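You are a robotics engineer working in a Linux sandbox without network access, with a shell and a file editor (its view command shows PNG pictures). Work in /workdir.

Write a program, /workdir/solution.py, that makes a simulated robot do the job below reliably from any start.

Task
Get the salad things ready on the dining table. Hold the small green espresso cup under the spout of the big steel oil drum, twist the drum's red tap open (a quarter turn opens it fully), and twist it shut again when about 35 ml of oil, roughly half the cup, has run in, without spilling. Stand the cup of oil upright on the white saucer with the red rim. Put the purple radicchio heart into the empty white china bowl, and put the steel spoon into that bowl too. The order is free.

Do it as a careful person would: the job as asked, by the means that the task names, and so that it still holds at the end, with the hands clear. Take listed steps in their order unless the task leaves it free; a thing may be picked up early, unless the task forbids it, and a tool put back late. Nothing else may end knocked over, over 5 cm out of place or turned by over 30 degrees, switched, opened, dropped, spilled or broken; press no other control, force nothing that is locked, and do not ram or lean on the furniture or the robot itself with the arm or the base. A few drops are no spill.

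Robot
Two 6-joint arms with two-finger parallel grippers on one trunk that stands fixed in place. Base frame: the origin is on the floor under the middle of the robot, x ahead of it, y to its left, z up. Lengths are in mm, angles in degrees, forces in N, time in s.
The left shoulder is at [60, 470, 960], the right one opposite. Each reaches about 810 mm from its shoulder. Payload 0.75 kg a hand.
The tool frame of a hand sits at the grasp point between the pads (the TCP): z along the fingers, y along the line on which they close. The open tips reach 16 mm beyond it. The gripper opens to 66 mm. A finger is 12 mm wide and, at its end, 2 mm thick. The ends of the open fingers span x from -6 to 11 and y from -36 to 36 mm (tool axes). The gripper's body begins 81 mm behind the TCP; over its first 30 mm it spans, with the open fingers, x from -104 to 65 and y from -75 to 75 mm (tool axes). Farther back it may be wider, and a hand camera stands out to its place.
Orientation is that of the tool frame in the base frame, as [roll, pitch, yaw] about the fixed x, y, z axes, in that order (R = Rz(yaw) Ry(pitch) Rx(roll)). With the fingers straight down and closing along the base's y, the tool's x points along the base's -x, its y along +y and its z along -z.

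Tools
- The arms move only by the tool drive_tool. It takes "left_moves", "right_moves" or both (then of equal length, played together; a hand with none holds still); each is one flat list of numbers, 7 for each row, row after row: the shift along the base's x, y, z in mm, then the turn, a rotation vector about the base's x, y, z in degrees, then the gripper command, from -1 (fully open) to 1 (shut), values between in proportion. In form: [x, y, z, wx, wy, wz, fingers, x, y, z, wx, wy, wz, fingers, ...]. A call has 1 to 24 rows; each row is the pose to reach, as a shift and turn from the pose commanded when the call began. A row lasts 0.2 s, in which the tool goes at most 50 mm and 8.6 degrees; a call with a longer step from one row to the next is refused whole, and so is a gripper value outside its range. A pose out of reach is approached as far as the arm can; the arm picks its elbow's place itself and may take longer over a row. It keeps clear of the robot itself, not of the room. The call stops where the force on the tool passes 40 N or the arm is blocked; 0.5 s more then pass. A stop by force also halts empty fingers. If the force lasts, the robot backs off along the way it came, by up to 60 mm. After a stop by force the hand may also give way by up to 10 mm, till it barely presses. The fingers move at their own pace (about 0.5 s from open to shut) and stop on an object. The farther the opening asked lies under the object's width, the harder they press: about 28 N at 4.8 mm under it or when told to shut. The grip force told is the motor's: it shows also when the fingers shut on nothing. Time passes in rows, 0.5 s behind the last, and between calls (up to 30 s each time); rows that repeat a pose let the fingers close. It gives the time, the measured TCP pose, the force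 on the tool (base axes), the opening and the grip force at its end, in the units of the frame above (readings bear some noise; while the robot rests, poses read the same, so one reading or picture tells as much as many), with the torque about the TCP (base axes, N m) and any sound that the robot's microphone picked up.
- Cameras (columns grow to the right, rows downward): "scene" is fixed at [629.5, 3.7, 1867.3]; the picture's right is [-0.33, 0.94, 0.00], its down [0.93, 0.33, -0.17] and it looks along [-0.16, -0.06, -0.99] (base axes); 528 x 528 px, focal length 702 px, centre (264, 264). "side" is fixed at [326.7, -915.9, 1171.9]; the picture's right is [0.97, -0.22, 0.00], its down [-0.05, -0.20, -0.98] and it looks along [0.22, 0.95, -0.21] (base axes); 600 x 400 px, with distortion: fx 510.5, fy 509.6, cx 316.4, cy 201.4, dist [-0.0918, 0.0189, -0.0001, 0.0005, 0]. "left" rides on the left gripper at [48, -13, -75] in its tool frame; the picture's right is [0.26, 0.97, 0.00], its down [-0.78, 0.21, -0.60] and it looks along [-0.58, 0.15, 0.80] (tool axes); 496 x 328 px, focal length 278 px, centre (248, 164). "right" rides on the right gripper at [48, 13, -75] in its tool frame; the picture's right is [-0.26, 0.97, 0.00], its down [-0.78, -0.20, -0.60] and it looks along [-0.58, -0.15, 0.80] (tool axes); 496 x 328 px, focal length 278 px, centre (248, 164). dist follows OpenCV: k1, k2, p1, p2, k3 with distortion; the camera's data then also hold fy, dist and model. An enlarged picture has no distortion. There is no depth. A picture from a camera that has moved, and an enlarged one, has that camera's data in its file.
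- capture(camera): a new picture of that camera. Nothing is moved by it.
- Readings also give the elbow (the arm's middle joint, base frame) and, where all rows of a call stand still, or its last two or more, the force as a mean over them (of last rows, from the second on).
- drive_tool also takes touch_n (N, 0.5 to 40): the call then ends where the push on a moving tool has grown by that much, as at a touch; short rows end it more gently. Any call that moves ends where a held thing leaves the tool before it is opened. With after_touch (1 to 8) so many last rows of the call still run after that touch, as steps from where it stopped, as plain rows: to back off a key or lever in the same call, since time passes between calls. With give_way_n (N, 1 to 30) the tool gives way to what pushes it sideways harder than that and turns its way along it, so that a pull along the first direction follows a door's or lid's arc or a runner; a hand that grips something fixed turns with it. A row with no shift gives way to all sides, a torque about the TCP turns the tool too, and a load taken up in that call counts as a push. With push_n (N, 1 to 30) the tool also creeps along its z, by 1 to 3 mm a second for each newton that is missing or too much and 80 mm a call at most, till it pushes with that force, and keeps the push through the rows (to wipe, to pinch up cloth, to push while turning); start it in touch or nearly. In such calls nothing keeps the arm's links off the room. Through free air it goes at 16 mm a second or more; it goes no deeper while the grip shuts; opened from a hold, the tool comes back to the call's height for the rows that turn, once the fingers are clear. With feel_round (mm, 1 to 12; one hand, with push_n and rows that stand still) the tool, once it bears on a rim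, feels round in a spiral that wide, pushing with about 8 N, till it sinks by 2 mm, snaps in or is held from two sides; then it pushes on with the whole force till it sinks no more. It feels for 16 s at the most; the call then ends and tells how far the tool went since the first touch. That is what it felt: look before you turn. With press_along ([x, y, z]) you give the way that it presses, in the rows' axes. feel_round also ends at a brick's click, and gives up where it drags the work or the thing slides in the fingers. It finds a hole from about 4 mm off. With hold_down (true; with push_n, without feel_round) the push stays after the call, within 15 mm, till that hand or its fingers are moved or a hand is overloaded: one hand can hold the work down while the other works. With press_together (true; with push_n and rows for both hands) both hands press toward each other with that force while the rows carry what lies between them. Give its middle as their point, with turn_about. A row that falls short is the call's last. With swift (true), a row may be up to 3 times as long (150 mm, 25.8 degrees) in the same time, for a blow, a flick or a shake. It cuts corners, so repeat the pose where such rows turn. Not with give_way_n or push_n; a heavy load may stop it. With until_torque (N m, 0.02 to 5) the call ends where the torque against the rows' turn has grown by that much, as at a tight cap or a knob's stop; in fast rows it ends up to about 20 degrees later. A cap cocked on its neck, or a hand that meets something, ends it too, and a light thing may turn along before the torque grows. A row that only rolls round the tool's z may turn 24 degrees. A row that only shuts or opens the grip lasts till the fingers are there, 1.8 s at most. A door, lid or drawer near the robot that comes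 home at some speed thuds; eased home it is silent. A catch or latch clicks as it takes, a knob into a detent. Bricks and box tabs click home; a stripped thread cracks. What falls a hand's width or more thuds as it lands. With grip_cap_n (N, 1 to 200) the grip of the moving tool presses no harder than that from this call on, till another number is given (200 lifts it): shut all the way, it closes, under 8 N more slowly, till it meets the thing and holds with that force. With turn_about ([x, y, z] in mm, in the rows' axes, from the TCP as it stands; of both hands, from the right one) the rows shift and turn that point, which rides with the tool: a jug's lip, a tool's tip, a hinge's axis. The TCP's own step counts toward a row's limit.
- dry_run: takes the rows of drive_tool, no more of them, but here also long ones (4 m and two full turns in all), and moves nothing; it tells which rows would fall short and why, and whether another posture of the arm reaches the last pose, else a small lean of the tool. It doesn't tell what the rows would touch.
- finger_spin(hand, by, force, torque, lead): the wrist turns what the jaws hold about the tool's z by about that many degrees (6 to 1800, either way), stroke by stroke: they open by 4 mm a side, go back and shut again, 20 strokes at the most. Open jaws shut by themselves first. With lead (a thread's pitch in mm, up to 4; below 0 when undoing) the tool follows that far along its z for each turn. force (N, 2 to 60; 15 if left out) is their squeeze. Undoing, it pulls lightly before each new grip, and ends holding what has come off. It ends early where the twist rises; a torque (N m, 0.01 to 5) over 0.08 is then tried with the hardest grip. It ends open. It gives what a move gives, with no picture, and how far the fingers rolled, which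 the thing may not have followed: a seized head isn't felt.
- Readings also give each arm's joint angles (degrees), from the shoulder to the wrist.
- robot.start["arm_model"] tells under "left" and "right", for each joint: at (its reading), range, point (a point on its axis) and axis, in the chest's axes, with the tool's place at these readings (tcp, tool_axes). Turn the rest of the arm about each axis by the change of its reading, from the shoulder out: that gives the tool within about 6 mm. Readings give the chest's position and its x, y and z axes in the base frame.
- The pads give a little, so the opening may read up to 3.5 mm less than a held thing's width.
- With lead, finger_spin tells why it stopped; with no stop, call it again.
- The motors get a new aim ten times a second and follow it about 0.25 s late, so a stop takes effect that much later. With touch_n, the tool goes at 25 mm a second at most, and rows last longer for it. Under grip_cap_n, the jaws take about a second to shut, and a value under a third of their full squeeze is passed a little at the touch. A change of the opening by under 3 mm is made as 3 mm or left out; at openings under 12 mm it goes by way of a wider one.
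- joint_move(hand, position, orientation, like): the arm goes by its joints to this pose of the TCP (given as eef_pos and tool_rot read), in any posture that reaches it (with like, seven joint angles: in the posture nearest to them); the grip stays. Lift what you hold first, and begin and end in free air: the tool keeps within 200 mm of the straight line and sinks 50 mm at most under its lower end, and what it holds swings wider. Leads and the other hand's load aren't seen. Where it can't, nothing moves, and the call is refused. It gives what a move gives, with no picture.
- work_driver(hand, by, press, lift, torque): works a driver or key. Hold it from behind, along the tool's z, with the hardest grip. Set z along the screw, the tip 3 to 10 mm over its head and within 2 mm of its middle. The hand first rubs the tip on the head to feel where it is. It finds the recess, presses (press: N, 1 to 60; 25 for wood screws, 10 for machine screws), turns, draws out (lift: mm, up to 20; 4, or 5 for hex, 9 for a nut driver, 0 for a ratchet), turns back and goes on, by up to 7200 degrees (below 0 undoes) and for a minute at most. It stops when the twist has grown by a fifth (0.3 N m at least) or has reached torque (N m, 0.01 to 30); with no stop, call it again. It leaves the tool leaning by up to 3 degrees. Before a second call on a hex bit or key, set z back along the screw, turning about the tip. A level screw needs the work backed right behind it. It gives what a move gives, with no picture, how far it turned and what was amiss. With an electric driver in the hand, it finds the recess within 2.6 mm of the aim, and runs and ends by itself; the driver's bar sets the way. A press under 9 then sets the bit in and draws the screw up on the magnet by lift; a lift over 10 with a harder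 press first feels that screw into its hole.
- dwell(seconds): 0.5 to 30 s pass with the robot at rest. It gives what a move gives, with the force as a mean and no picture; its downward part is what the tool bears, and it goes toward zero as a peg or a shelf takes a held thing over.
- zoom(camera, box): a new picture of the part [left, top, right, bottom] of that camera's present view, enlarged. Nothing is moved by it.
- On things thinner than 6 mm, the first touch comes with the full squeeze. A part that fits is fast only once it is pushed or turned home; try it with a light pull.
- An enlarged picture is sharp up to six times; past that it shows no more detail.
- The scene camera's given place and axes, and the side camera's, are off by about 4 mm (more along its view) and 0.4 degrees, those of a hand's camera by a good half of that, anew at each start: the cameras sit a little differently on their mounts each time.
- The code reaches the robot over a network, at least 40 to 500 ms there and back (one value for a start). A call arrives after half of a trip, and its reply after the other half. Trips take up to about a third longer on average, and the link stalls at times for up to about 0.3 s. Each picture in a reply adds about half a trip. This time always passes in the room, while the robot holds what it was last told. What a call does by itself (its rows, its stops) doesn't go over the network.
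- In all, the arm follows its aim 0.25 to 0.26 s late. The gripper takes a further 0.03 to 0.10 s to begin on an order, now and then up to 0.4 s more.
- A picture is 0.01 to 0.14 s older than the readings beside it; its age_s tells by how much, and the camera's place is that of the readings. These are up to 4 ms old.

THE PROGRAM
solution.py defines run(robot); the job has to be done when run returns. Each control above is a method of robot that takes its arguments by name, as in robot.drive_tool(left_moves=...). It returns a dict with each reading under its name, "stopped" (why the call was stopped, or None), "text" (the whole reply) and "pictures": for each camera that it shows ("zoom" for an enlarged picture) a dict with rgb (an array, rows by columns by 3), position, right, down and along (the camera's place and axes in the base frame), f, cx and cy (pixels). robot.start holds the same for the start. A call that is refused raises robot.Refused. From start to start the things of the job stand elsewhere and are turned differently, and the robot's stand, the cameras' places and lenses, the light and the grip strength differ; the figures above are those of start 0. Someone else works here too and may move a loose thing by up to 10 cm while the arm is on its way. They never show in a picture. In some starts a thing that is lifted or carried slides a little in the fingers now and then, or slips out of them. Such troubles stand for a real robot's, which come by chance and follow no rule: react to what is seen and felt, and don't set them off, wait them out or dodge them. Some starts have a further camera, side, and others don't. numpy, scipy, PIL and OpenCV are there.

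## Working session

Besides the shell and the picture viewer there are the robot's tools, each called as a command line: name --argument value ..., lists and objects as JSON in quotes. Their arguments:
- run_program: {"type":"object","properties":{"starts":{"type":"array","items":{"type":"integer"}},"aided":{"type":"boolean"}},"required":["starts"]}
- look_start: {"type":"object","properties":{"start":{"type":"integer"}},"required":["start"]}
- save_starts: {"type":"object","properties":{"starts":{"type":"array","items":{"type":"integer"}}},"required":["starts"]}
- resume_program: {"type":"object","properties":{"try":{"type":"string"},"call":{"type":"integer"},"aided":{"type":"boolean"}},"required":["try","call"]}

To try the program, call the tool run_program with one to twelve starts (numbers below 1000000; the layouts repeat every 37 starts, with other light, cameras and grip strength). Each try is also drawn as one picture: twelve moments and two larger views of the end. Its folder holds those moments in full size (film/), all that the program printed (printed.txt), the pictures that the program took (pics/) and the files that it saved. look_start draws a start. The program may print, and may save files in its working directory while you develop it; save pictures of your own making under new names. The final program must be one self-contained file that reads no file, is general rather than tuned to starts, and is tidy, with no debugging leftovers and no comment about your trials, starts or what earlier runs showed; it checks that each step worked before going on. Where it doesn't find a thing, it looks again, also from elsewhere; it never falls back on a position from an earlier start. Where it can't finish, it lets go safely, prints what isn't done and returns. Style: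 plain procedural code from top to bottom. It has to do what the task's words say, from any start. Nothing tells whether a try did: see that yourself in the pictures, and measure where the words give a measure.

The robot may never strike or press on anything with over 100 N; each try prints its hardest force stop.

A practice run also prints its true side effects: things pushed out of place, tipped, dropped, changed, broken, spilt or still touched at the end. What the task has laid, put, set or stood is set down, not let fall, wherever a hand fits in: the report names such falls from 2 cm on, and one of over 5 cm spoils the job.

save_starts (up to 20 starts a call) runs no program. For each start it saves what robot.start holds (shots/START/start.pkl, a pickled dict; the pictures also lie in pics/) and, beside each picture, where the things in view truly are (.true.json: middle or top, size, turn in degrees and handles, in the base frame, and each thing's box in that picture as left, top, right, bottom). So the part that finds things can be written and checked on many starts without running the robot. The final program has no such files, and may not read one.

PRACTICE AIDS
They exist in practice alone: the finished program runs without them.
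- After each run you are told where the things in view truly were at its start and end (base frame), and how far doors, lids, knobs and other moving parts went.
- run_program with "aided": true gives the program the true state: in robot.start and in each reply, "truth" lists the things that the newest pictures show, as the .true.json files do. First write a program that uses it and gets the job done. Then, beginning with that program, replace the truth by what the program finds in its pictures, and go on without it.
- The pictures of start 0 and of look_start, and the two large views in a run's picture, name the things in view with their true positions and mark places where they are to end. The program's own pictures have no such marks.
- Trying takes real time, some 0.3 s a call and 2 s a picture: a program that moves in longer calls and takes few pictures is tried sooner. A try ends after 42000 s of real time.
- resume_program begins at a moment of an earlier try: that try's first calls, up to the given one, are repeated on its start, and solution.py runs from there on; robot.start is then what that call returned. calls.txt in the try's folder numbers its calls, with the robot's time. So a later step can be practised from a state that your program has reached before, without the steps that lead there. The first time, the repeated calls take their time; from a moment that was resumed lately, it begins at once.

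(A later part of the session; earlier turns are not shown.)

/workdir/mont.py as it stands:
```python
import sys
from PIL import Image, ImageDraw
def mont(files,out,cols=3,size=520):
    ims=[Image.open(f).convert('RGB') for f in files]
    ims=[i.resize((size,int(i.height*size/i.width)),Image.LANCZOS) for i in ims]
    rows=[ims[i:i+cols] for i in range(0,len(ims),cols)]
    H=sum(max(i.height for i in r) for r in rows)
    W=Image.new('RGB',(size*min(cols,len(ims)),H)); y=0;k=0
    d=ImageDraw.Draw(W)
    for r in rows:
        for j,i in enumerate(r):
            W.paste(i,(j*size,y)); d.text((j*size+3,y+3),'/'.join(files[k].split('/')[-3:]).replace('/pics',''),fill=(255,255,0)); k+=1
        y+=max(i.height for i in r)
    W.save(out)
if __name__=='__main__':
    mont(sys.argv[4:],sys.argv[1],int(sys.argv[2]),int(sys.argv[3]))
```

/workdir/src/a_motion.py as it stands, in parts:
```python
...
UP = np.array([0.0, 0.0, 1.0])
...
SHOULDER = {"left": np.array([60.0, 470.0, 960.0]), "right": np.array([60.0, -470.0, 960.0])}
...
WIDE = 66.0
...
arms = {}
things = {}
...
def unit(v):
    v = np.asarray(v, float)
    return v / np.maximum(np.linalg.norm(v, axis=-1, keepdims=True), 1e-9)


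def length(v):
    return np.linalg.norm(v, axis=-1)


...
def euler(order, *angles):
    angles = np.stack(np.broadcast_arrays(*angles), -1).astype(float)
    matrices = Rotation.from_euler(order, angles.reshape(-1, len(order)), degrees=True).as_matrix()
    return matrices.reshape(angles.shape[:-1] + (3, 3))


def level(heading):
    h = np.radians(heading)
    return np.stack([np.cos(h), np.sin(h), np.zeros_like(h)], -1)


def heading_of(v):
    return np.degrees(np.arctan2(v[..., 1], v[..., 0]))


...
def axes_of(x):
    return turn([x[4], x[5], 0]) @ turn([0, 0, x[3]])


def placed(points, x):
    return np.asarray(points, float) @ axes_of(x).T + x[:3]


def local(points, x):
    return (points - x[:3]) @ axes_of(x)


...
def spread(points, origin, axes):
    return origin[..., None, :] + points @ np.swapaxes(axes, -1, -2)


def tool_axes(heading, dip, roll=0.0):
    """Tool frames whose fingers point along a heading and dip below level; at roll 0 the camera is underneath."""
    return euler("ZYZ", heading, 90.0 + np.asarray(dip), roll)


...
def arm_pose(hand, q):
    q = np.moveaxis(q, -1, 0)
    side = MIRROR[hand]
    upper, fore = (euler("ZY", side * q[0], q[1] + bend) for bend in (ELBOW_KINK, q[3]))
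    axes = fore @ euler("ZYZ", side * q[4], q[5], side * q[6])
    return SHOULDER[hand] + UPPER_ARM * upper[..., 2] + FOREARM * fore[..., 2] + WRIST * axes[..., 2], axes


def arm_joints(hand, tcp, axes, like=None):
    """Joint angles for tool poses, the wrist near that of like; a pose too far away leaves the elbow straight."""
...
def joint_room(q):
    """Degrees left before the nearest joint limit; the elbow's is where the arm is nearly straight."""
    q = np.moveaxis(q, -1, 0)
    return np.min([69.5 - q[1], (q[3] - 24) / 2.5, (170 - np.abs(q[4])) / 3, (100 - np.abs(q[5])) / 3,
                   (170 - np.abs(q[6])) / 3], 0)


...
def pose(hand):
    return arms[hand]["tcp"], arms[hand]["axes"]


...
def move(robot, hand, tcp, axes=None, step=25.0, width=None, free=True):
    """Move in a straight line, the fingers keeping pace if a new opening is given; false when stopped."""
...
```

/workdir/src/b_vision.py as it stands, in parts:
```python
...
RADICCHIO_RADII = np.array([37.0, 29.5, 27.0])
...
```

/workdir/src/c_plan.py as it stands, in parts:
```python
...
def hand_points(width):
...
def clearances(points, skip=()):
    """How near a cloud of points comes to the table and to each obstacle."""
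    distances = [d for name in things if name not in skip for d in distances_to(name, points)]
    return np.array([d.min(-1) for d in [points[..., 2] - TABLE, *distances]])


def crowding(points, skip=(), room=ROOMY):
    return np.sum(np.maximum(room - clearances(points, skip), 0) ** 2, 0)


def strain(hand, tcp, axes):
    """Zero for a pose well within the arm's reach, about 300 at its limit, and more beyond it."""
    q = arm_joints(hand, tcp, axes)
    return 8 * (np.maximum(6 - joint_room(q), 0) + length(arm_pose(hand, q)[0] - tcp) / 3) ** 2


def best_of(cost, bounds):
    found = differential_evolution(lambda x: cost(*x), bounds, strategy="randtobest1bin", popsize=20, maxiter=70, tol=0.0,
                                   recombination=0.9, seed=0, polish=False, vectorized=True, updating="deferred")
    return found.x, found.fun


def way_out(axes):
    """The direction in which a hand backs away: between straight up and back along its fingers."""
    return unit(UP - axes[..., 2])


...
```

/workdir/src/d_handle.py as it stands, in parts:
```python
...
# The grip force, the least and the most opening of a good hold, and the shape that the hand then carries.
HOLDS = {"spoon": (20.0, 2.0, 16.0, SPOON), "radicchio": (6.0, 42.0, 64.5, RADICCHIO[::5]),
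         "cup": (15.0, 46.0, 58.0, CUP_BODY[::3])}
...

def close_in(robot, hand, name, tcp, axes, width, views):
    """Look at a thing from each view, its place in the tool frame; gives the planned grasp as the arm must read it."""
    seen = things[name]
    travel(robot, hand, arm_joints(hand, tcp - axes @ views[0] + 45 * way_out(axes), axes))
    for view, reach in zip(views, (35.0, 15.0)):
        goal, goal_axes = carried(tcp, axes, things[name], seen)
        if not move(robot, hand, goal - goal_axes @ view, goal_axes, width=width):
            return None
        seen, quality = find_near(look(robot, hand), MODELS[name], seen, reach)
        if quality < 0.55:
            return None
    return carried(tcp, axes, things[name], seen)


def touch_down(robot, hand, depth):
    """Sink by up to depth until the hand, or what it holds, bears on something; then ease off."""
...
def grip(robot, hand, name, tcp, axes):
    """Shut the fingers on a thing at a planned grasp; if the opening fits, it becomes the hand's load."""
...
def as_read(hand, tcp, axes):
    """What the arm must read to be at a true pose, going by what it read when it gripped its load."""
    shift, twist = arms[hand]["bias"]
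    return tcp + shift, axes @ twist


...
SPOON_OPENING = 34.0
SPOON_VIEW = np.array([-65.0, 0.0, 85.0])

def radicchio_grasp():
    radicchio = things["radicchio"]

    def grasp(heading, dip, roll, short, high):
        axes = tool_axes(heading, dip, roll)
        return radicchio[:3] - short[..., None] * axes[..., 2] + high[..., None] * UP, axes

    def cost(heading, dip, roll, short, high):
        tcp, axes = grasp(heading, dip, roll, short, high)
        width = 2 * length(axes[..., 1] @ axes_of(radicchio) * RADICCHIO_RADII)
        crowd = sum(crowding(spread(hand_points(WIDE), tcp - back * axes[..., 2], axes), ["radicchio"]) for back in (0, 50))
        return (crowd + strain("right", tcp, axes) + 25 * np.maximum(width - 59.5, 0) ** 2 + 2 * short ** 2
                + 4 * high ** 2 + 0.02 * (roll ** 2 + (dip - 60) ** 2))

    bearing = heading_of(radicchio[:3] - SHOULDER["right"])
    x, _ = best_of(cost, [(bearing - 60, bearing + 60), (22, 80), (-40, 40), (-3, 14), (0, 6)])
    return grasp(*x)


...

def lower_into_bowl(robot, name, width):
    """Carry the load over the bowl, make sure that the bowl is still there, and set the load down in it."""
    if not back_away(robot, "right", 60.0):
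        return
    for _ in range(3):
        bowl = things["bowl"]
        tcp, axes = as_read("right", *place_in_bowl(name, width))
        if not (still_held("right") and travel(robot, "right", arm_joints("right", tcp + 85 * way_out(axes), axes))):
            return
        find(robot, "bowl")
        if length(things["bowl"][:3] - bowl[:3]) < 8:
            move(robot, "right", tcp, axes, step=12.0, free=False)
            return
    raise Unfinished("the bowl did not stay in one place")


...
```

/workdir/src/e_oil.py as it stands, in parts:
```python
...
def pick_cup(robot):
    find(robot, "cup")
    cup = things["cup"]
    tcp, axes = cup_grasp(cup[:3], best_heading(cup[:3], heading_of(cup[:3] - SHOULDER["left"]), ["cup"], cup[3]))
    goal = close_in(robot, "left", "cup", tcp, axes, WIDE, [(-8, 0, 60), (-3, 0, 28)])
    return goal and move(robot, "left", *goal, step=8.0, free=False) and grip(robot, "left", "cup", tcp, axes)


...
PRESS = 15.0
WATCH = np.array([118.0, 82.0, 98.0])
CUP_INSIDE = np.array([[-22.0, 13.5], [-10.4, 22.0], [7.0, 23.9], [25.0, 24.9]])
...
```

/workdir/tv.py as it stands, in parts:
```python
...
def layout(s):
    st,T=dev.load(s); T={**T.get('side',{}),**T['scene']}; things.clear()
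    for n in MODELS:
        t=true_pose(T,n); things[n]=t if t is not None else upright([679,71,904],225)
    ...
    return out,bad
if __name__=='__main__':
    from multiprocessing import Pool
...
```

View /tmp/m.png

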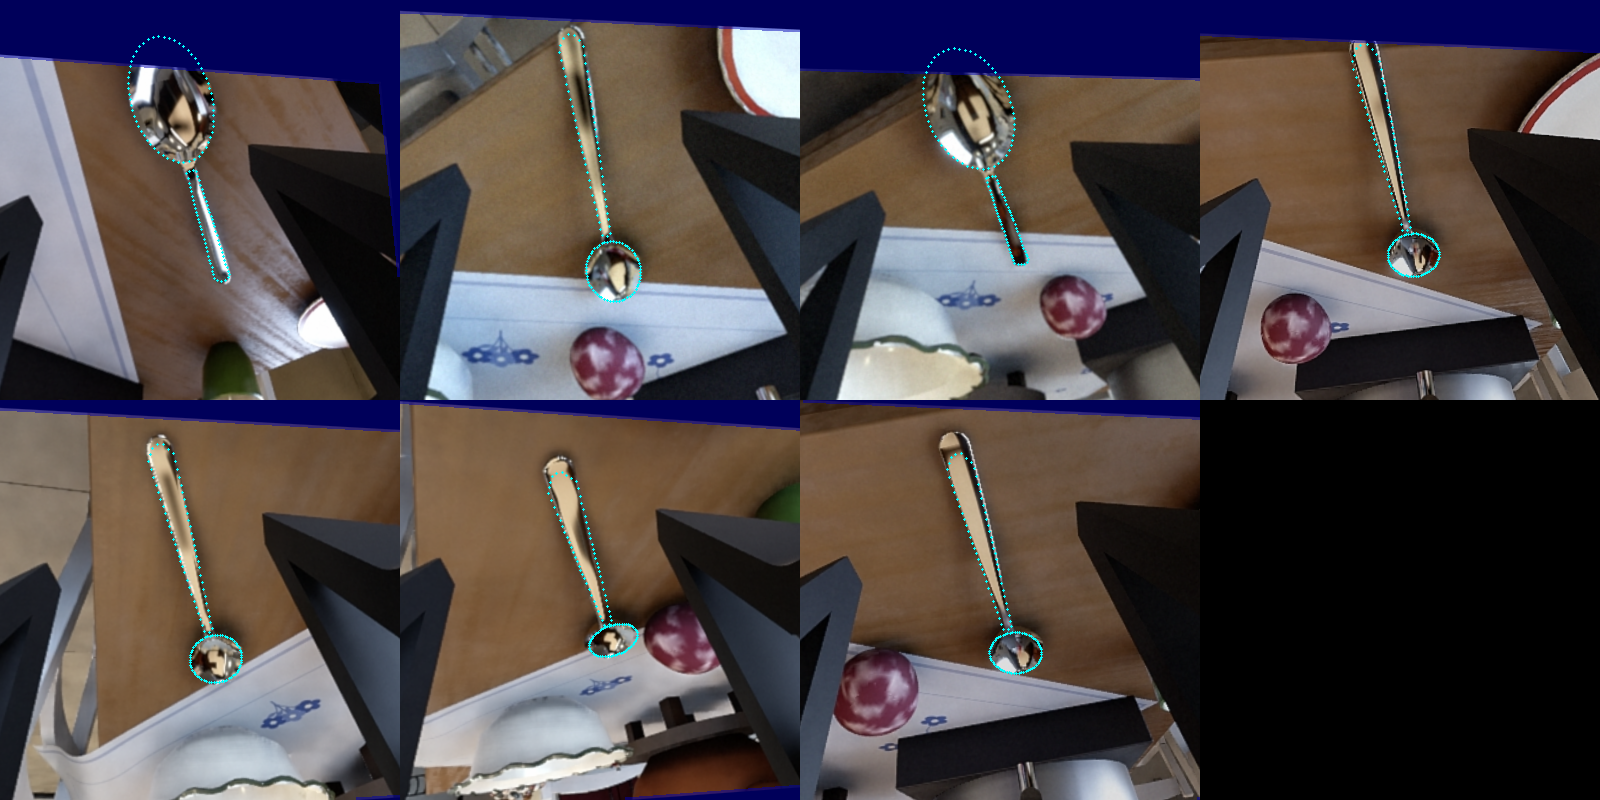

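```bash
cd /workdir && python - <<'E'
p='src/c_plan.py'; s=open(p).read()
old=s[s.index('def strain('):s.index('def best_of(')]
new='''def strain(hand, tcp, axes):
    """Zero for a pose well within the arm's reach; it rises steeply to about 700 at the limit, and on beyond it."""
    q = arm_joints(hand, tcp, axes)
    excess = np.maximum(6 - joint_room(q), 0) + length(arm_pose(hand, q)[0] - tcp) / 3
    return 6 * excess ** 2 + 0.4 * excess ** 4


'''
s=s.replace(old,new); open(p,'w').write(s)

p='src/d_handle.py'; s=open(p).read()
old=s[s.index('def radicchio_grasp('):s.index('def lower_into_bowl(')]
new='''def radicchio_grasp(hand):
    radicchio = things["radicchio"]

    def grasp(heading, dip, roll, short, high):
        axes = tool_axes(heading, dip, roll)
        return radicchio[:3] - short[..., None] * axes[..., 2] + high[..., None] * UP, axes

    def cost(heading, dip, roll, short, high):
        tcp, axes = grasp(heading, dip, roll, short, high)
        width = 2 * length(axes[..., 1] @ axes_of(radicchio) * RADICCHIO_RADII)
        crowd = sum(crowding(spread(hand_points(WIDE), tcp - back * axes[..., 2], axes), ["radicchio"]) for back in (0, 50))
        return (crowd + strain(hand, tcp, axes) + 25 * np.maximum(width - 59.5, 0) ** 2 + 2 * short ** 2
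                + 4 * high ** 2 + 0.02 * (roll ** 2 + (dip - 60) ** 2))

    bearing = heading_of(radicchio[:3] - SHOULDER[hand])
    x, trouble = best_of(cost, [(bearing - 60, bearing + 60), (22, 80), (-40, 40), (-3, 14), (0, 6)])
    return trouble, *grasp(*x)


def pick_radicchio(robot, hand, tcp, axes):
    goal = close_in(robot, hand, "radicchio", tcp, axes, [(-8, 0, 58), (-3, 0, 26)])
    return goal and move(robot, hand, *goal, step=8.0, free=False) and grip(robot, hand, "radicchio", tcp, axes)


def spoon_grasp(hand):
    spoon = things["spoon"]

    def grasp(along, lean, sideways, flip):
        axes = euler("ZXY", spoon[3] + 180.0 * (flip > 0), sideways, 180 + lean)
        return placed([0, 0, 4], spoon) + along[..., None] * level(spoon[3]) - 5 * axes[..., 2], axes

    def cost(along, lean, sideways, flip):
        tcp, axes = grasp(along, lean, sideways, flip)
        return (crowding(spread(hand_points(SPOON_OPENING), tcp, axes), ["spoon"]) + strain(hand, tcp, axes)
                + strain(hand, tcp - axes @ SPOON_VIEW, axes) + (along + 4) ** 2 + 0.1 * lean ** 2 + 0.3 * sideways ** 2
                + 0.003 * np.abs(arm_joints(hand, tcp, axes)[..., 6]) ** 2)

    x, trouble = best_of(cost, [(-30, 10), (-45, 45), (-35, 35), (-1, 1)])
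    return trouble, *grasp(*x)


def pick_spoon(robot, hand, tcp, axes):
    """The fingertips go down to the table, and stay there as they close even if the hand leans to one side."""
    goal = close_in(robot, hand, "spoon", tcp, axes, [SPOON_VIEW])
    return (goal and move(robot, hand, goal[0] + 35 * UP, goal[1], width=SPOON_OPENING)
            and move(robot, hand, goal[0] + 10 * UP, goal[1], step=10.0, free=False) and touch_down(robot, hand, 32.0)
            and move(robot, hand, pose(hand)[0] - 9 * abs(axes[2, 1]) * UP, width=SPOON_OPENING - 18, free=False)
            and grip(robot, hand, "spoon", tcp, axes))


def place_in_bowl(name, width):
    """The pose that holds the load lowest in the bowl, its heavy end first, with the hand clear of everything."""
    load, bowl = arms["right"]["load"], things["bowl"]

    def release(heading, dip, roll, x, y, z):
        axes = tool_axes(heading, dip, roll)
        return bowl[:3] + np.stack([x, y, z], -1) - axes @ load.mean(0), axes

    def cost(heading, dip, roll, x, y, z):
        tcp, axes = release(heading, dip, roll, x, y, z)
        held = spread(load, tcp, axes)
        return (crowding(spread(hand_points(width), tcp, axes)) + strain("right", *as_read("right", tcp, axes))
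                + 20 * crowding(held, room=3.0) + 10 * crowding(held + 25 * way_out(axes)[:, None], room=5.0)
                + 0.1 * (x ** 2 + y ** 2) + 0.002 * roll ** 2 + 0.4 * (z + 54) ** 2 + 6 * z
                + 3 * held[:, :10, 2].mean(-1) * (name == "spoon"))

    bearing = heading_of(bowl[:3] - SHOULDER["right"])
    return release(*best_of(cost, [(bearing - 50, bearing + 50), (15, 90), (-170, 170), (-55, 55), (-55, 55), (-65, 15)])[0])


'''
s=s.replace(old,new)
s=s.replace("def close_in(robot, hand, name, tcp, axes, width, views):","def close_in(robot, hand, name, tcp, axes, views):").replace("goal_axes, width=width):","goal_axes, width=WIDE):")
open(p,'w').write(s)
p='src/e_oil.py'; s=open(p).read()
s=s.replace('tcp, axes, WIDE, [(-8, 0, 60)','tcp, axes, [(-8, 0, 60)').replace("WATCH = np.array([118.0, 82.0, 98.0])","WATCH = np.array([135.0, 95.0, 122.0])")
open(p,'w').write(s)
E
cat > tp3.py <<'E'
exec(open('tv.py').read().split("def one")[0])
def hdr(axes): return (Rotation.from_matrix(axes).as_euler('ZYZ',degrees=True)-[0,90,0]).round().astype(int)
def rep(h,tcp,axes,w,skip=()):
    q=arm_joints(h,tcp,axes); c=clearances(spread(hand_points(w),tcp,axes),skip)
    return f'hdr{hdr(axes)} q{q.round().astype(int)[[1,3,4,5,6]]} clr {c[0]:.0f}/{c[1:].min():.0f}'
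def one(a):
    s,b=a
    layout(s); arms['right']={}; out=''
    bias=b*unit((things['bowl'][:3]-SHOULDER['right'])*[1,1,0])
    for n,g,w in (('spoon',spoon_grasp,SPOON_OPENING),('radicchio',radicchio_grasp,66)):
        f,tcp,axes=g('right'); out+=f'{s:2d} {n[:3]} {f:5.0f} '+rep('right',tcp,axes,w,[n])
        if n=='spoon': out+=f' side {np.degrees(np.arcsin(axes[2,1])):.0f} x {local(tcp,things[n])[0]:.0f}'
        else: out+=f' w {2*length(axes[:,1]@axes_of(things[n])*RADICCHIO_RADII):.0f} off {(things[n][:3]-tcp)@axes}'
        arms['right'].update(load=(placed(HOLDS[n][3],things.pop(n))-tcp)@axes,bias=(bias,np.eye(3)))
        tcp,axes=place_in_bowl(n,w); H=spread(arms['right']['load'],tcp,axes); B=things['bowl']
        out+=' | put '+rep('right',tcp+bias,axes,w)[:-6]+f' clr {clearances(spread(hand_points(w),tcp,axes)).min():.0f} gap {clearances(H).min():.0f}'
        if n=='spoon':
            d=H[9]-H[-1]; out+=f' head {(H[9]-[*B[:2],797]).round()} slope {np.degrees(np.arcsin(-d[2]/length(d))):.0f} yaw {heading_of(d):.0f} zmid {H[13,2]:.0f}\n'
            yaw=heading_of(d); things['spoon']=np.r_[np.r_[B[:2],843]-38*level(yaw),yaw,33*level(yaw+90)[:2]]
        else: out+=f' at {(H.mean(0)-[*B[:2],824]).round()}'
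    return out
if __name__=='__main__':
    from multiprocessing import Pool
    for o in Pool(2).map(one,eval(sys.argv[1])): print(o)
E
time python tp3.py "[(s,0) for s in range(27)]+[(3,12),(14,12),(26,12),(0,12)]"
```

```text
 0 spo   440 hdr[31 73  0] q[46 70 -1 48  4] clr 0/16 side 0 x -0 | put hdr[28 47  0] q[ 61  40   9  37 -13] clr clr 11 gap 2 head [-17.  -9.  14.] slope 25 yaw -152 zmid 847
 0 rad   214 hdr[23 32 -5] q[ 64  48 -51  18  53] clr 12/13 w 61 off [1.8 0.2 4.5] | put hdr[  5  69 -17] q[58 37 -7 65  2] cl clr 9 gap 2 at [-31. -18.  24.]
 1 spo   387 hdr[ 73  86 -35] q[ 62  37   2  79 -68] clr 1/56 side -2 x -3 | put hdr[ 5 57 35] q[ 60  37 -11  52  56] clr clr 12 gap 2 head [-28.   2.  19.] slope 22 yaw 147 zmid 848
 1 rad   215 hdr[24 32 -5] q[ 64  48 -51  18  53] clr 12/13 w 61 off [1.8 0.2 4.4] | put hdr[39 67 17] q[58 38  8 62 -4] clr clr 11 gap 2 at [-30.  -3.  26.]
 2 spo   325 hdr[22 90  0] q[59 41  0 80 18] clr 2/54 side 0 x -4 | put hdr[ 46  53 -46] q[ 56  47  22  46 -83] cl clr 9 gap 2 head [ -5. -22.  17.] slope 24 yaw -82 zmid 847
 2 rad   215 hdr[24 32 -5] q[ 64  48 -51  18  53] clr 12/13 w 61 off [1.8 0.2 4.4] | put hdr[-1 50 18] q[ 63  35 -22  46  52] cl clr 9 gap 2 at [ 32. -15.  22.]
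 3 spo   427 hdr[50 73  0] q[ 62  38   3  63 -12] clr 0/48 side -0 x -6 | put hdr[ 31  42 109] q[65 33 15 36 89] clr clr -0 gap 3 head [ 15. -23.  23.] slope 24 yaw -59 zmid 853
 3 rad    78 hdr[21 33  0] q[ 62  52 -54  17  61] clr 13/32 w 59 off [1.4 0.  2.7] | put hdr[32 49  1] q[ 63  35  16  43 -23] cl clr 1 gap 3 at [-30. -17.  28.]
 4 spo   336 hdr[29 90  0] q[57 45  0 77  6] clr 2/17 side -0 x -2 | put hdr[ 43  58 -39] q[ 60  37  14  54 -66] clr clr 12 gap 2 head [-14. -23.  18.] slope 23 yaw -94 zmid 848
 4 rad   215 hdr[24 32 -5] q[ 64  48 -51  18  53] clr 12/13 w 61 off [1.8 0.2 4.4] | put hdr[-2 50 19] q[ 62  36 -22  47  54] cl clr 8 gap 2 at [ 31. -18.  22.]
 5 spo   341 hdr[14 87  0] q[61 38 -1 79 25] clr 2/43 side 0 x -3 | put hdr[ 43  57 -36] q[ 60  37  14  53 -63] clr clr 12 gap 2 head [-17. -22.  18.] slope 22 yaw -98 zmid 848
 5 rad   215 hdr[24 32 -5] q[ 64  48 -51  18  53] clr 12/13 w 61 off [1.8 0.2 4.4] | put hdr[ 40  65 -14] q[ 58  37  11  61 -41] cl clr 9 gap 2 at [-13. -30.  26.]
 6 spo   325 hdr[30 90  0] q[53 53  0 74 15] clr 2/44 side 0 x -4 | put hdr[ 44  53 134] q[ 56  48  20  44 100] cl clr 9 gap 2 head [ -5. -21.  16.] slope 24 yaw -84 zmid 847
 6 rad   153 hdr[28 59 -5] q[62 39 -7 49  8] clr 12/16 w 60 off [1.1 0.1 6.1] | put hdr[46 65 -3] q[ 59  37  14  63 -36] clr clr 11 gap 2 at [-18. -21.  24.]
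 7 spo   325 hdr[23 90  0] q[59 42  0 79 19] clr 2/48 side 0 x -4 | put hdr[ 47  53 135] q[56 47 22 45 96] cl clr 9 gap 2 head [ -4. -21.  16.] slope 24 yaw -82 zmid 847
 7 rad   215 hdr[24 32 -5] q[ 64  48 -51  18  53] clr 12/13 w 61 off [1.8 0.2 4.4] | put hdr[-2 55 14] q[ 61  36 -18  52  46] cl clr 9 gap 3 at [ 18. -20.  25.]
 8 spo   326 hdr[13 90  0] q[56 47  0 77 27] clr 2/63 side 0 x -4 | put hdr[ 46  53 -46] q[ 56  47  22  46 -83] cl clr 9 gap 2 head [ -5. -22.  17.] slope 24 yaw -82 zmid 847
 8 rad   215 hdr[24 32 -5] q[ 64  48 -51  18  53] clr 12/13 w 61 off [1.8 0.2 4.4] | put hdr[-1 50 18] q[ 63  35 -22  46  52] cl clr 9 gap 2 at [ 32. -15.  22.]
 9 spo   447 hdr[-29  84 -90] q[ 59  41  -6  77 -24] clr -0/15 side -6 x -4 | put hdr[ 40  58 -41] q[ 60  38  12  53 -63] clr clr 11 gap 2 head [-15. -22.  18.] slope 23 yaw -95 zmid 848
 9 rad   215 hdr[24 32 -5] q[ 64  48 -51  18  53] clr 12/13 w 61 off [1.8 0.2 4.4] | put hdr[ 41  64 -14] q[ 58  37  12  61 -42] clr clr 10 gap 2 at [-13. -30.  26.]
10 spo   396 hdr[53 78  0] q[61 38  1 68 -6] clr 1/39 side -0 x -6 | put hdr[  11   52 -113] q[ 62  36 -13  46 -91] cl clr 8 gap 3 head [-8. 26. 21.] slope 23 yaw 113 zmid 850
10 rad  2345 hdr[ 37  23 -37] q[ 71  39 -44   5   9] clr 3/9 w 58 off [ 4.4  3.3 16.3] | put hdr[11 49 11] q[ 56  45 -22  41  45] clr clr 12 gap 2 at [-19.  22.  26.]
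11 spo   331 hdr[ 1 90  0] q[61 38  0 81 38] clr 2/43 side 0 x -3 | put hdr[ 2 58 40] q[ 60  37 -13  53  65] clr clr 11 gap 2 head [-26.   7.  18.] slope 23 yaw 137 zmid 848
11 rad   215 hdr[24 32 -5] q[ 64  48 -51  18  53] clr 12/13 w 61 off [1.8 0.2 4.4] | put hdr[38 67 18] q[58 38  8 62 -2] clr clr 11 gap 2 at [-31.  -1.  25.]
12 spo   347 hdr[-50  90   0] q[47 65  0 68 88] clr 2/45 side -0 x -4 | put hdr[ 40  58 -41] q[ 60  38  12  53 -64] clr clr 11 gap 2 head [-13. -23.  18.] slope 23 yaw -95 zmid 848
12 rad   215 hdr[24 32 -5] q[ 64  48 -51  18  53] clr 12/13 w 61 off [1.8 0.2 4.4] | put hdr[ 39  65 -11] q[ 58  38  10  61 -36] clr clr 12 gap 2 at [-17. -25.  28.]
13 spo   329 hdr[76 90  0] q[ 60  40   0  80 -39] clr 2/25 side -0 x -4 | put hdr[ 48  53 135] q[56 47 23 46 95] cl clr 9 gap 2 head [ -4. -21.  16.] slope 24 yaw -81 zmid 847
13 rad   215 hdr[24 32 -5] q[ 64  48 -51  18  53] clr 12/13 w 61 off [1.8 0.2 4.4] | put hdr[-3 49 16] q[ 63  36 -24  46  54] cl clr 9 gap 2 at [ 32. -16.  22.]
14 spo   448 hdr[-9 79 15] q[62 36 -9 75 70] clr -0/47 side 3 x -6 | put hdr[ 39  49 115] q[62 37 16 42 90] cl clr 0 gap 2 head [  5. -22.  19.] slope 24 yaw -63 zmid 848
14 rad    78 hdr[51 33  0] q[ 63  49  43  15 -48] clr 13/33 w 59 off [1.4 0.  2.7] | put hdr[35 54  0] q[ 61  37  12  49 -21] cl clr 7 gap 2 at [-26. -20.  29.]
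15 spo   354 hdr[46 85  0] q[60 40  0 75  2] clr 1/18 side 0 x -2 | put hdr[ 30  49 -15] q[ 63  35   8  42 -28] clr clr 15 gap 2 head [-4. -6. 10.] slope 34 yaw -132 zmid 851
15 rad   215 hdr[24 32 -5] q[ 64  48 -51  18  53] clr 12/13 w 61 off [1.8 0.2 4.4] | put hdr[ 14  70 -17] q[ 58  37  -3  64 -10] cl clr 9 gap 3 at [-27. -23.  24.]
16 spo   329 hdr[ 1 90  0] q[53 53  0 74 39] clr 2/49 side 0 x -4 | put hdr[ 48  53 135] q[56 47 23 46 95] cl clr 9 gap 2 head [ -4. -21.  16.] slope 24 yaw -81 zmid 847
16 rad   215 hdr[24 32 -5] q[ 64  48 -51  18  53] clr 12/13 w 61 off [1.8 0.2 4.4] | put hdr[-3 49 16] q[ 63  36 -24  46  54] cl clr 9 gap 2 at [ 32. -16.  22.]
17 spo   456 hdr[-41  84 -89] q[ 60  39  -6  79 -11] clr 0/13 side -6 x -4 | put hdr[ 44  58 138] q[ 60  38  15  54 109] clr clr 11 gap 2 head [-10. -24.  19.] slope 22 yaw -90 zmid 848
17 rad   215 hdr[24 32 -5] q[ 64  48 -51  18  53] clr 12/13 w 61 off [1.8 0.2 4.4] | put hdr[ 2 51 19] q[ 62  36 -19  46  49] cl clr 8 gap 2 at [ 32. -16.  22.]
18 spo   327 hdr[36 90  0] q[56 47  0 77  0] clr 2/19 side -0 x -5 | put hdr[ 39  53 134] q[ 55  48  15  42 109] cl clr 9 gap 2 head [ -7. -21.  16.] slope 24 yaw -90 zmid 847
18 rad   215 hdr[24 32 -5] q[ 64  48 -51  18  53] clr 12/13 w 61 off [1.8 0.2 4.4] | put hdr[-5 54 14] q[ 61  36 -21  53  52] cl clr 9 gap 3 at [ 16. -21.  26.]
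19 spo   387 hdr[56 87 90] q[61 38  1 78 73] clr 1/36 side 3 x -4 | put hdr[ 3 58 40] q[ 60  37 -12  53  64] clr clr 11 gap 2 head [-26.   7.  18.] slope 23 yaw 138 zmid 848
19 rad   249 hdr[25 32 -4] q[ 64  49 -48  16  50] clr 12/11 w 61 off [1.7 0.1 3.8] | put hdr[36 67 18] q[58 38  7 62  1] clr clr 11 gap 2 at [-30.  -1.  26.]
20 spo   324 hdr[45 90  0] q[58 44  0 78 -7] clr 2/29 side -0 x -4 | put hdr[ 46  53 -46] q[ 56  47  22  46 -83] cl clr 9 gap 2 head [ -5. -22.  17.] slope 24 yaw -82 zmid 847
20 rad   215 hdr[24 32 -5] q[ 64  48 -51  18  53] clr 12/13 w 61 off [1.8 0.2 4.4] | put hdr[ 0 49 17] q[ 62  36 -22  46  52] cl clr 9 gap 2 at [ 32. -15.  22.]
21 spo   326 hdr[42 90  0] q[61 38  0 81  1] clr 2/22 side -0 x -3 | put hdr[ 1 58 40] q[ 60  37 -13  54  65] clr clr 11 gap 2 head [-26.   8.  18.] slope 23 yaw 137 zmid 848
21 rad   215 hdr[24 32 -5] q[ 64  48 -51  18  53] clr 12/13 w 61 off [1.8 0.2 4.4] | put hdr[38 67 18] q[58 38  8 62 -2] clr clr 11 gap 2 at [-31.  -1.  25.]
22 spo   329 hdr[46 89  0] q[61 38  0 80 -9] clr 2/21 side -0 x -3 | put hdr[ 20  53 -44] q[ 58  42  -4  43 -37] cl clr 9 gap 2 head [-14. -16.  16.] slope 24 yaw -111 zmid 847
22 rad   215 hdr[24 32 -5] q[ 64  48 -51  18  53] clr 12/13 w 61 off [1.8 0.2 4.4] | put hdr[ 32  67 -15] q[ 58  37   6  62 -31] clr clr 10 gap 2 at [-18. -28.  25.]
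23 spo   328 hdr[74 90  0] q[ 57  47   0  77 -36] clr 2/38 side -0 x -4 | put hdr[ 48  53 135] q[56 47 23 46 95] cl clr 9 gap 2 head [ -4. -21.  16.] slope 24 yaw -81 zmid 847
23 rad   215 hdr[24 32 -5] q[ 64  48 -51  18  53] clr 12/13 w 61 off [1.8 0.2 4.4] | put hdr[-3 49 16] q[ 63  36 -24  46  54] cl clr 9 gap 2 at [ 32. -16.  22.]
24 spo   326 hdr[30 90  0] q[56 48  0 76  5] clr 2/19 side 0 x -5 | put hdr[ 42  53 134] q[ 55  48  18  43 104] cl clr 9 gap 2 head [ -6. -22.  17.] slope 23 yaw -86 zmid 847
24 rad   215 hdr[24 32 -5] q[ 64  48 -51  18  53] clr 12/13 w 61 off [1.8 0.2 4.5] | put hdr[ 40  65 -11] q[ 58  38  11  61 -37] clr clr 12 gap 2 at [-16. -25.  28.]
25 spo   324 hdr[45 90  0] q[58 44  0 78 -7] clr 2/30 side -0 x -4 | put hdr[ 46  53 -46] q[ 56  47  22  46 -83] cl clr 9 gap 2 head [ -5. -22.  17.] slope 24 yaw -82 zmid 847
25 rad   215 hdr[24 32 -5] q[ 64  48 -51  18  53] clr 12/13 w 61 off [1.8 0.2 4.4] | put hdr[-1 50 18] q[ 63  35 -22  46  52] cl clr 9 gap 2 at [ 32. -15.  22.]
26 spo   487 hdr[54 64  0] q[ 63  38   8  54 -17] clr -0/33 side -0 x -7 | put hdr[ 32  42 109] q[64 35 17 35 86] cl clr 1 gap 3 head [ 18. -12.  21.] slope 30 yaw -50 zmid 855
26 rad   972 hdr[ 8 33 40] q[ 66  42 -57  33 111] clr 3/39 w 63 off [ 3.3 -2.8 11.9] | put hdr[33 48 -3] q[ 62  35  18  43 -30] cl clr 2 gap 3 at [-22. -25.  23.]
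 3 spo   427 hdr[50 73  0] q[ 62  38   3  63 -12] clr 0/48 side -0 x -6 | put hdr[ 29  40 103] q[66 33 14 32 85] clr clr -4 gap 3 head [ 16. -26.  28.] slope 20 yaw -56 zmid 853
 3 rad    78 hdr[20 33  0] q[ 62  51 -54  18  62] clr 13/32 w 59 off [1.4 0.  2.7] | put hdr[30 45  0] q[ 64  35  16  39 -22] cl clr -2 gap 3 at [-32. -19.  27.]
14 spo   448 hdr[-9 79 15] q[62 36 -9 75 70] clr -0/47 side 3 x -6 | put hdr[ 36  45 113] q[64 35 16 38 91] clr clr -0 gap 3 head [  9. -25.  21.] slope 23 yaw -63 zmid 850
14 rad    78 hdr[51 33  0] q[ 63  49  43  15 -48] clr 13/33 w 59 off [1.4 0.  2.7] | put hdr[32 52  0] q[ 62  36  10  45 -17] cl clr 4 gap 3 at [-28. -19.  28.]
26 spo   487 hdr[54 64  0] q[ 63  38   8  54 -17] clr -0/33 side -0 x -7 | put hdr[ 29  39 104] q[65 33 14 32 86] clr clr -2 gap 3 head [ 20. -20.  25.] slope 26 yaw -49 zmid 856
26 rad   972 hdr[ 8 33 40] q[ 66  42 -57  33 111] clr 3/39 w 63 off [ 3.3 -2.8 11.9] | put hdr[33 44 -1] q[ 63  35  20  39 -30] cl clr 1 gap 3 at [-24. -23.  24.]
 0 spo   440 hdr[31 73  0] q[46 70 -1 48  4] clr 0/16 side 0 x -0 | put hdr[19 43  0] q[65 33 -4 35  5] cl clr 10 gap 2 head [-9. -3. 10.] slope 29 yaw -161 zmid 846
 0 rad   214 hdr[23 32 -5] q[ 64  48 -51  18  53] clr 12/13 w 61 off [1.8 0.2 4.5] | put hdr[27 61 21] q[59 38  3 54 16] cl clr 13 gap 2 at [-22.  12.  27.]/workdir/tp3.py:11: UserWarning: Gimbal lock detected. Setting third angle to zero since it is not possible to uniquely determine all angles.
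  f,tcp,axes=g('right'); out+=f'{s:2d} {n[:3]} {f:5.0f} '+rep('right',tcp,axes,w,[n])
/workdir/tp3.py:11: UserWarning: Gimbal lock detected. Setting third angle to zero since it is not possible to uniquely determine all angles.
  f,tcp,axes=g('right'); out+=f'{s:2d} {n[:3]} {f:5.0f} '+rep('right',tcp,axes,w,[n])

real	1m28.790s
user	2m17.940s
sys	0m30.903s
```

```bash
cd /workdir && cat > tp4.py <<'E'
import warnings; warnings.simplefilter('ignore')
exec(open('tp3.py').read().split("def one")[0])
for s in (10,26,14,7):
    layout(s); things.pop('spoon'); n='radicchio'; print(s,things[n],local(things[n][:3],things['lever']))
    for h in ('right','left'):
        f,tcp,axes=radicchio_grasp(h)
        print(h,round(f),rep(h,tcp,axes,66,[n]),f' w {2*length(axes[:,1]@axes_of(things[n])*RADICCHIO_RADII):.0f} off {(things[n][:3]-tcp)@axes}',clearances(spread(hand_points(66),tcp,axes),[n]).round())
E
python tp4.py
```

```text
Traceback (most recent call last):
  File "/workdir/tp4.py", line 2, in <module>
    exec(open('tp3.py').read().split("def one")[0])
    ~~~~^^^^^^^^^^^^^^^^^^^^^^^^^^^^^^^^^^^^^^^^^^^
  File "<string>", line 1
    exec(open('tv.py').read().split("
                                    ^
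SyntaxError: unterminated string literal (detected at line 1)
```

```bash
cd /workdir && python mont.py /tmp/m.png 2 800 shots/10/pics/000_scene.png shots/26/pics/000_scene.png
```

```text
(no output)
```

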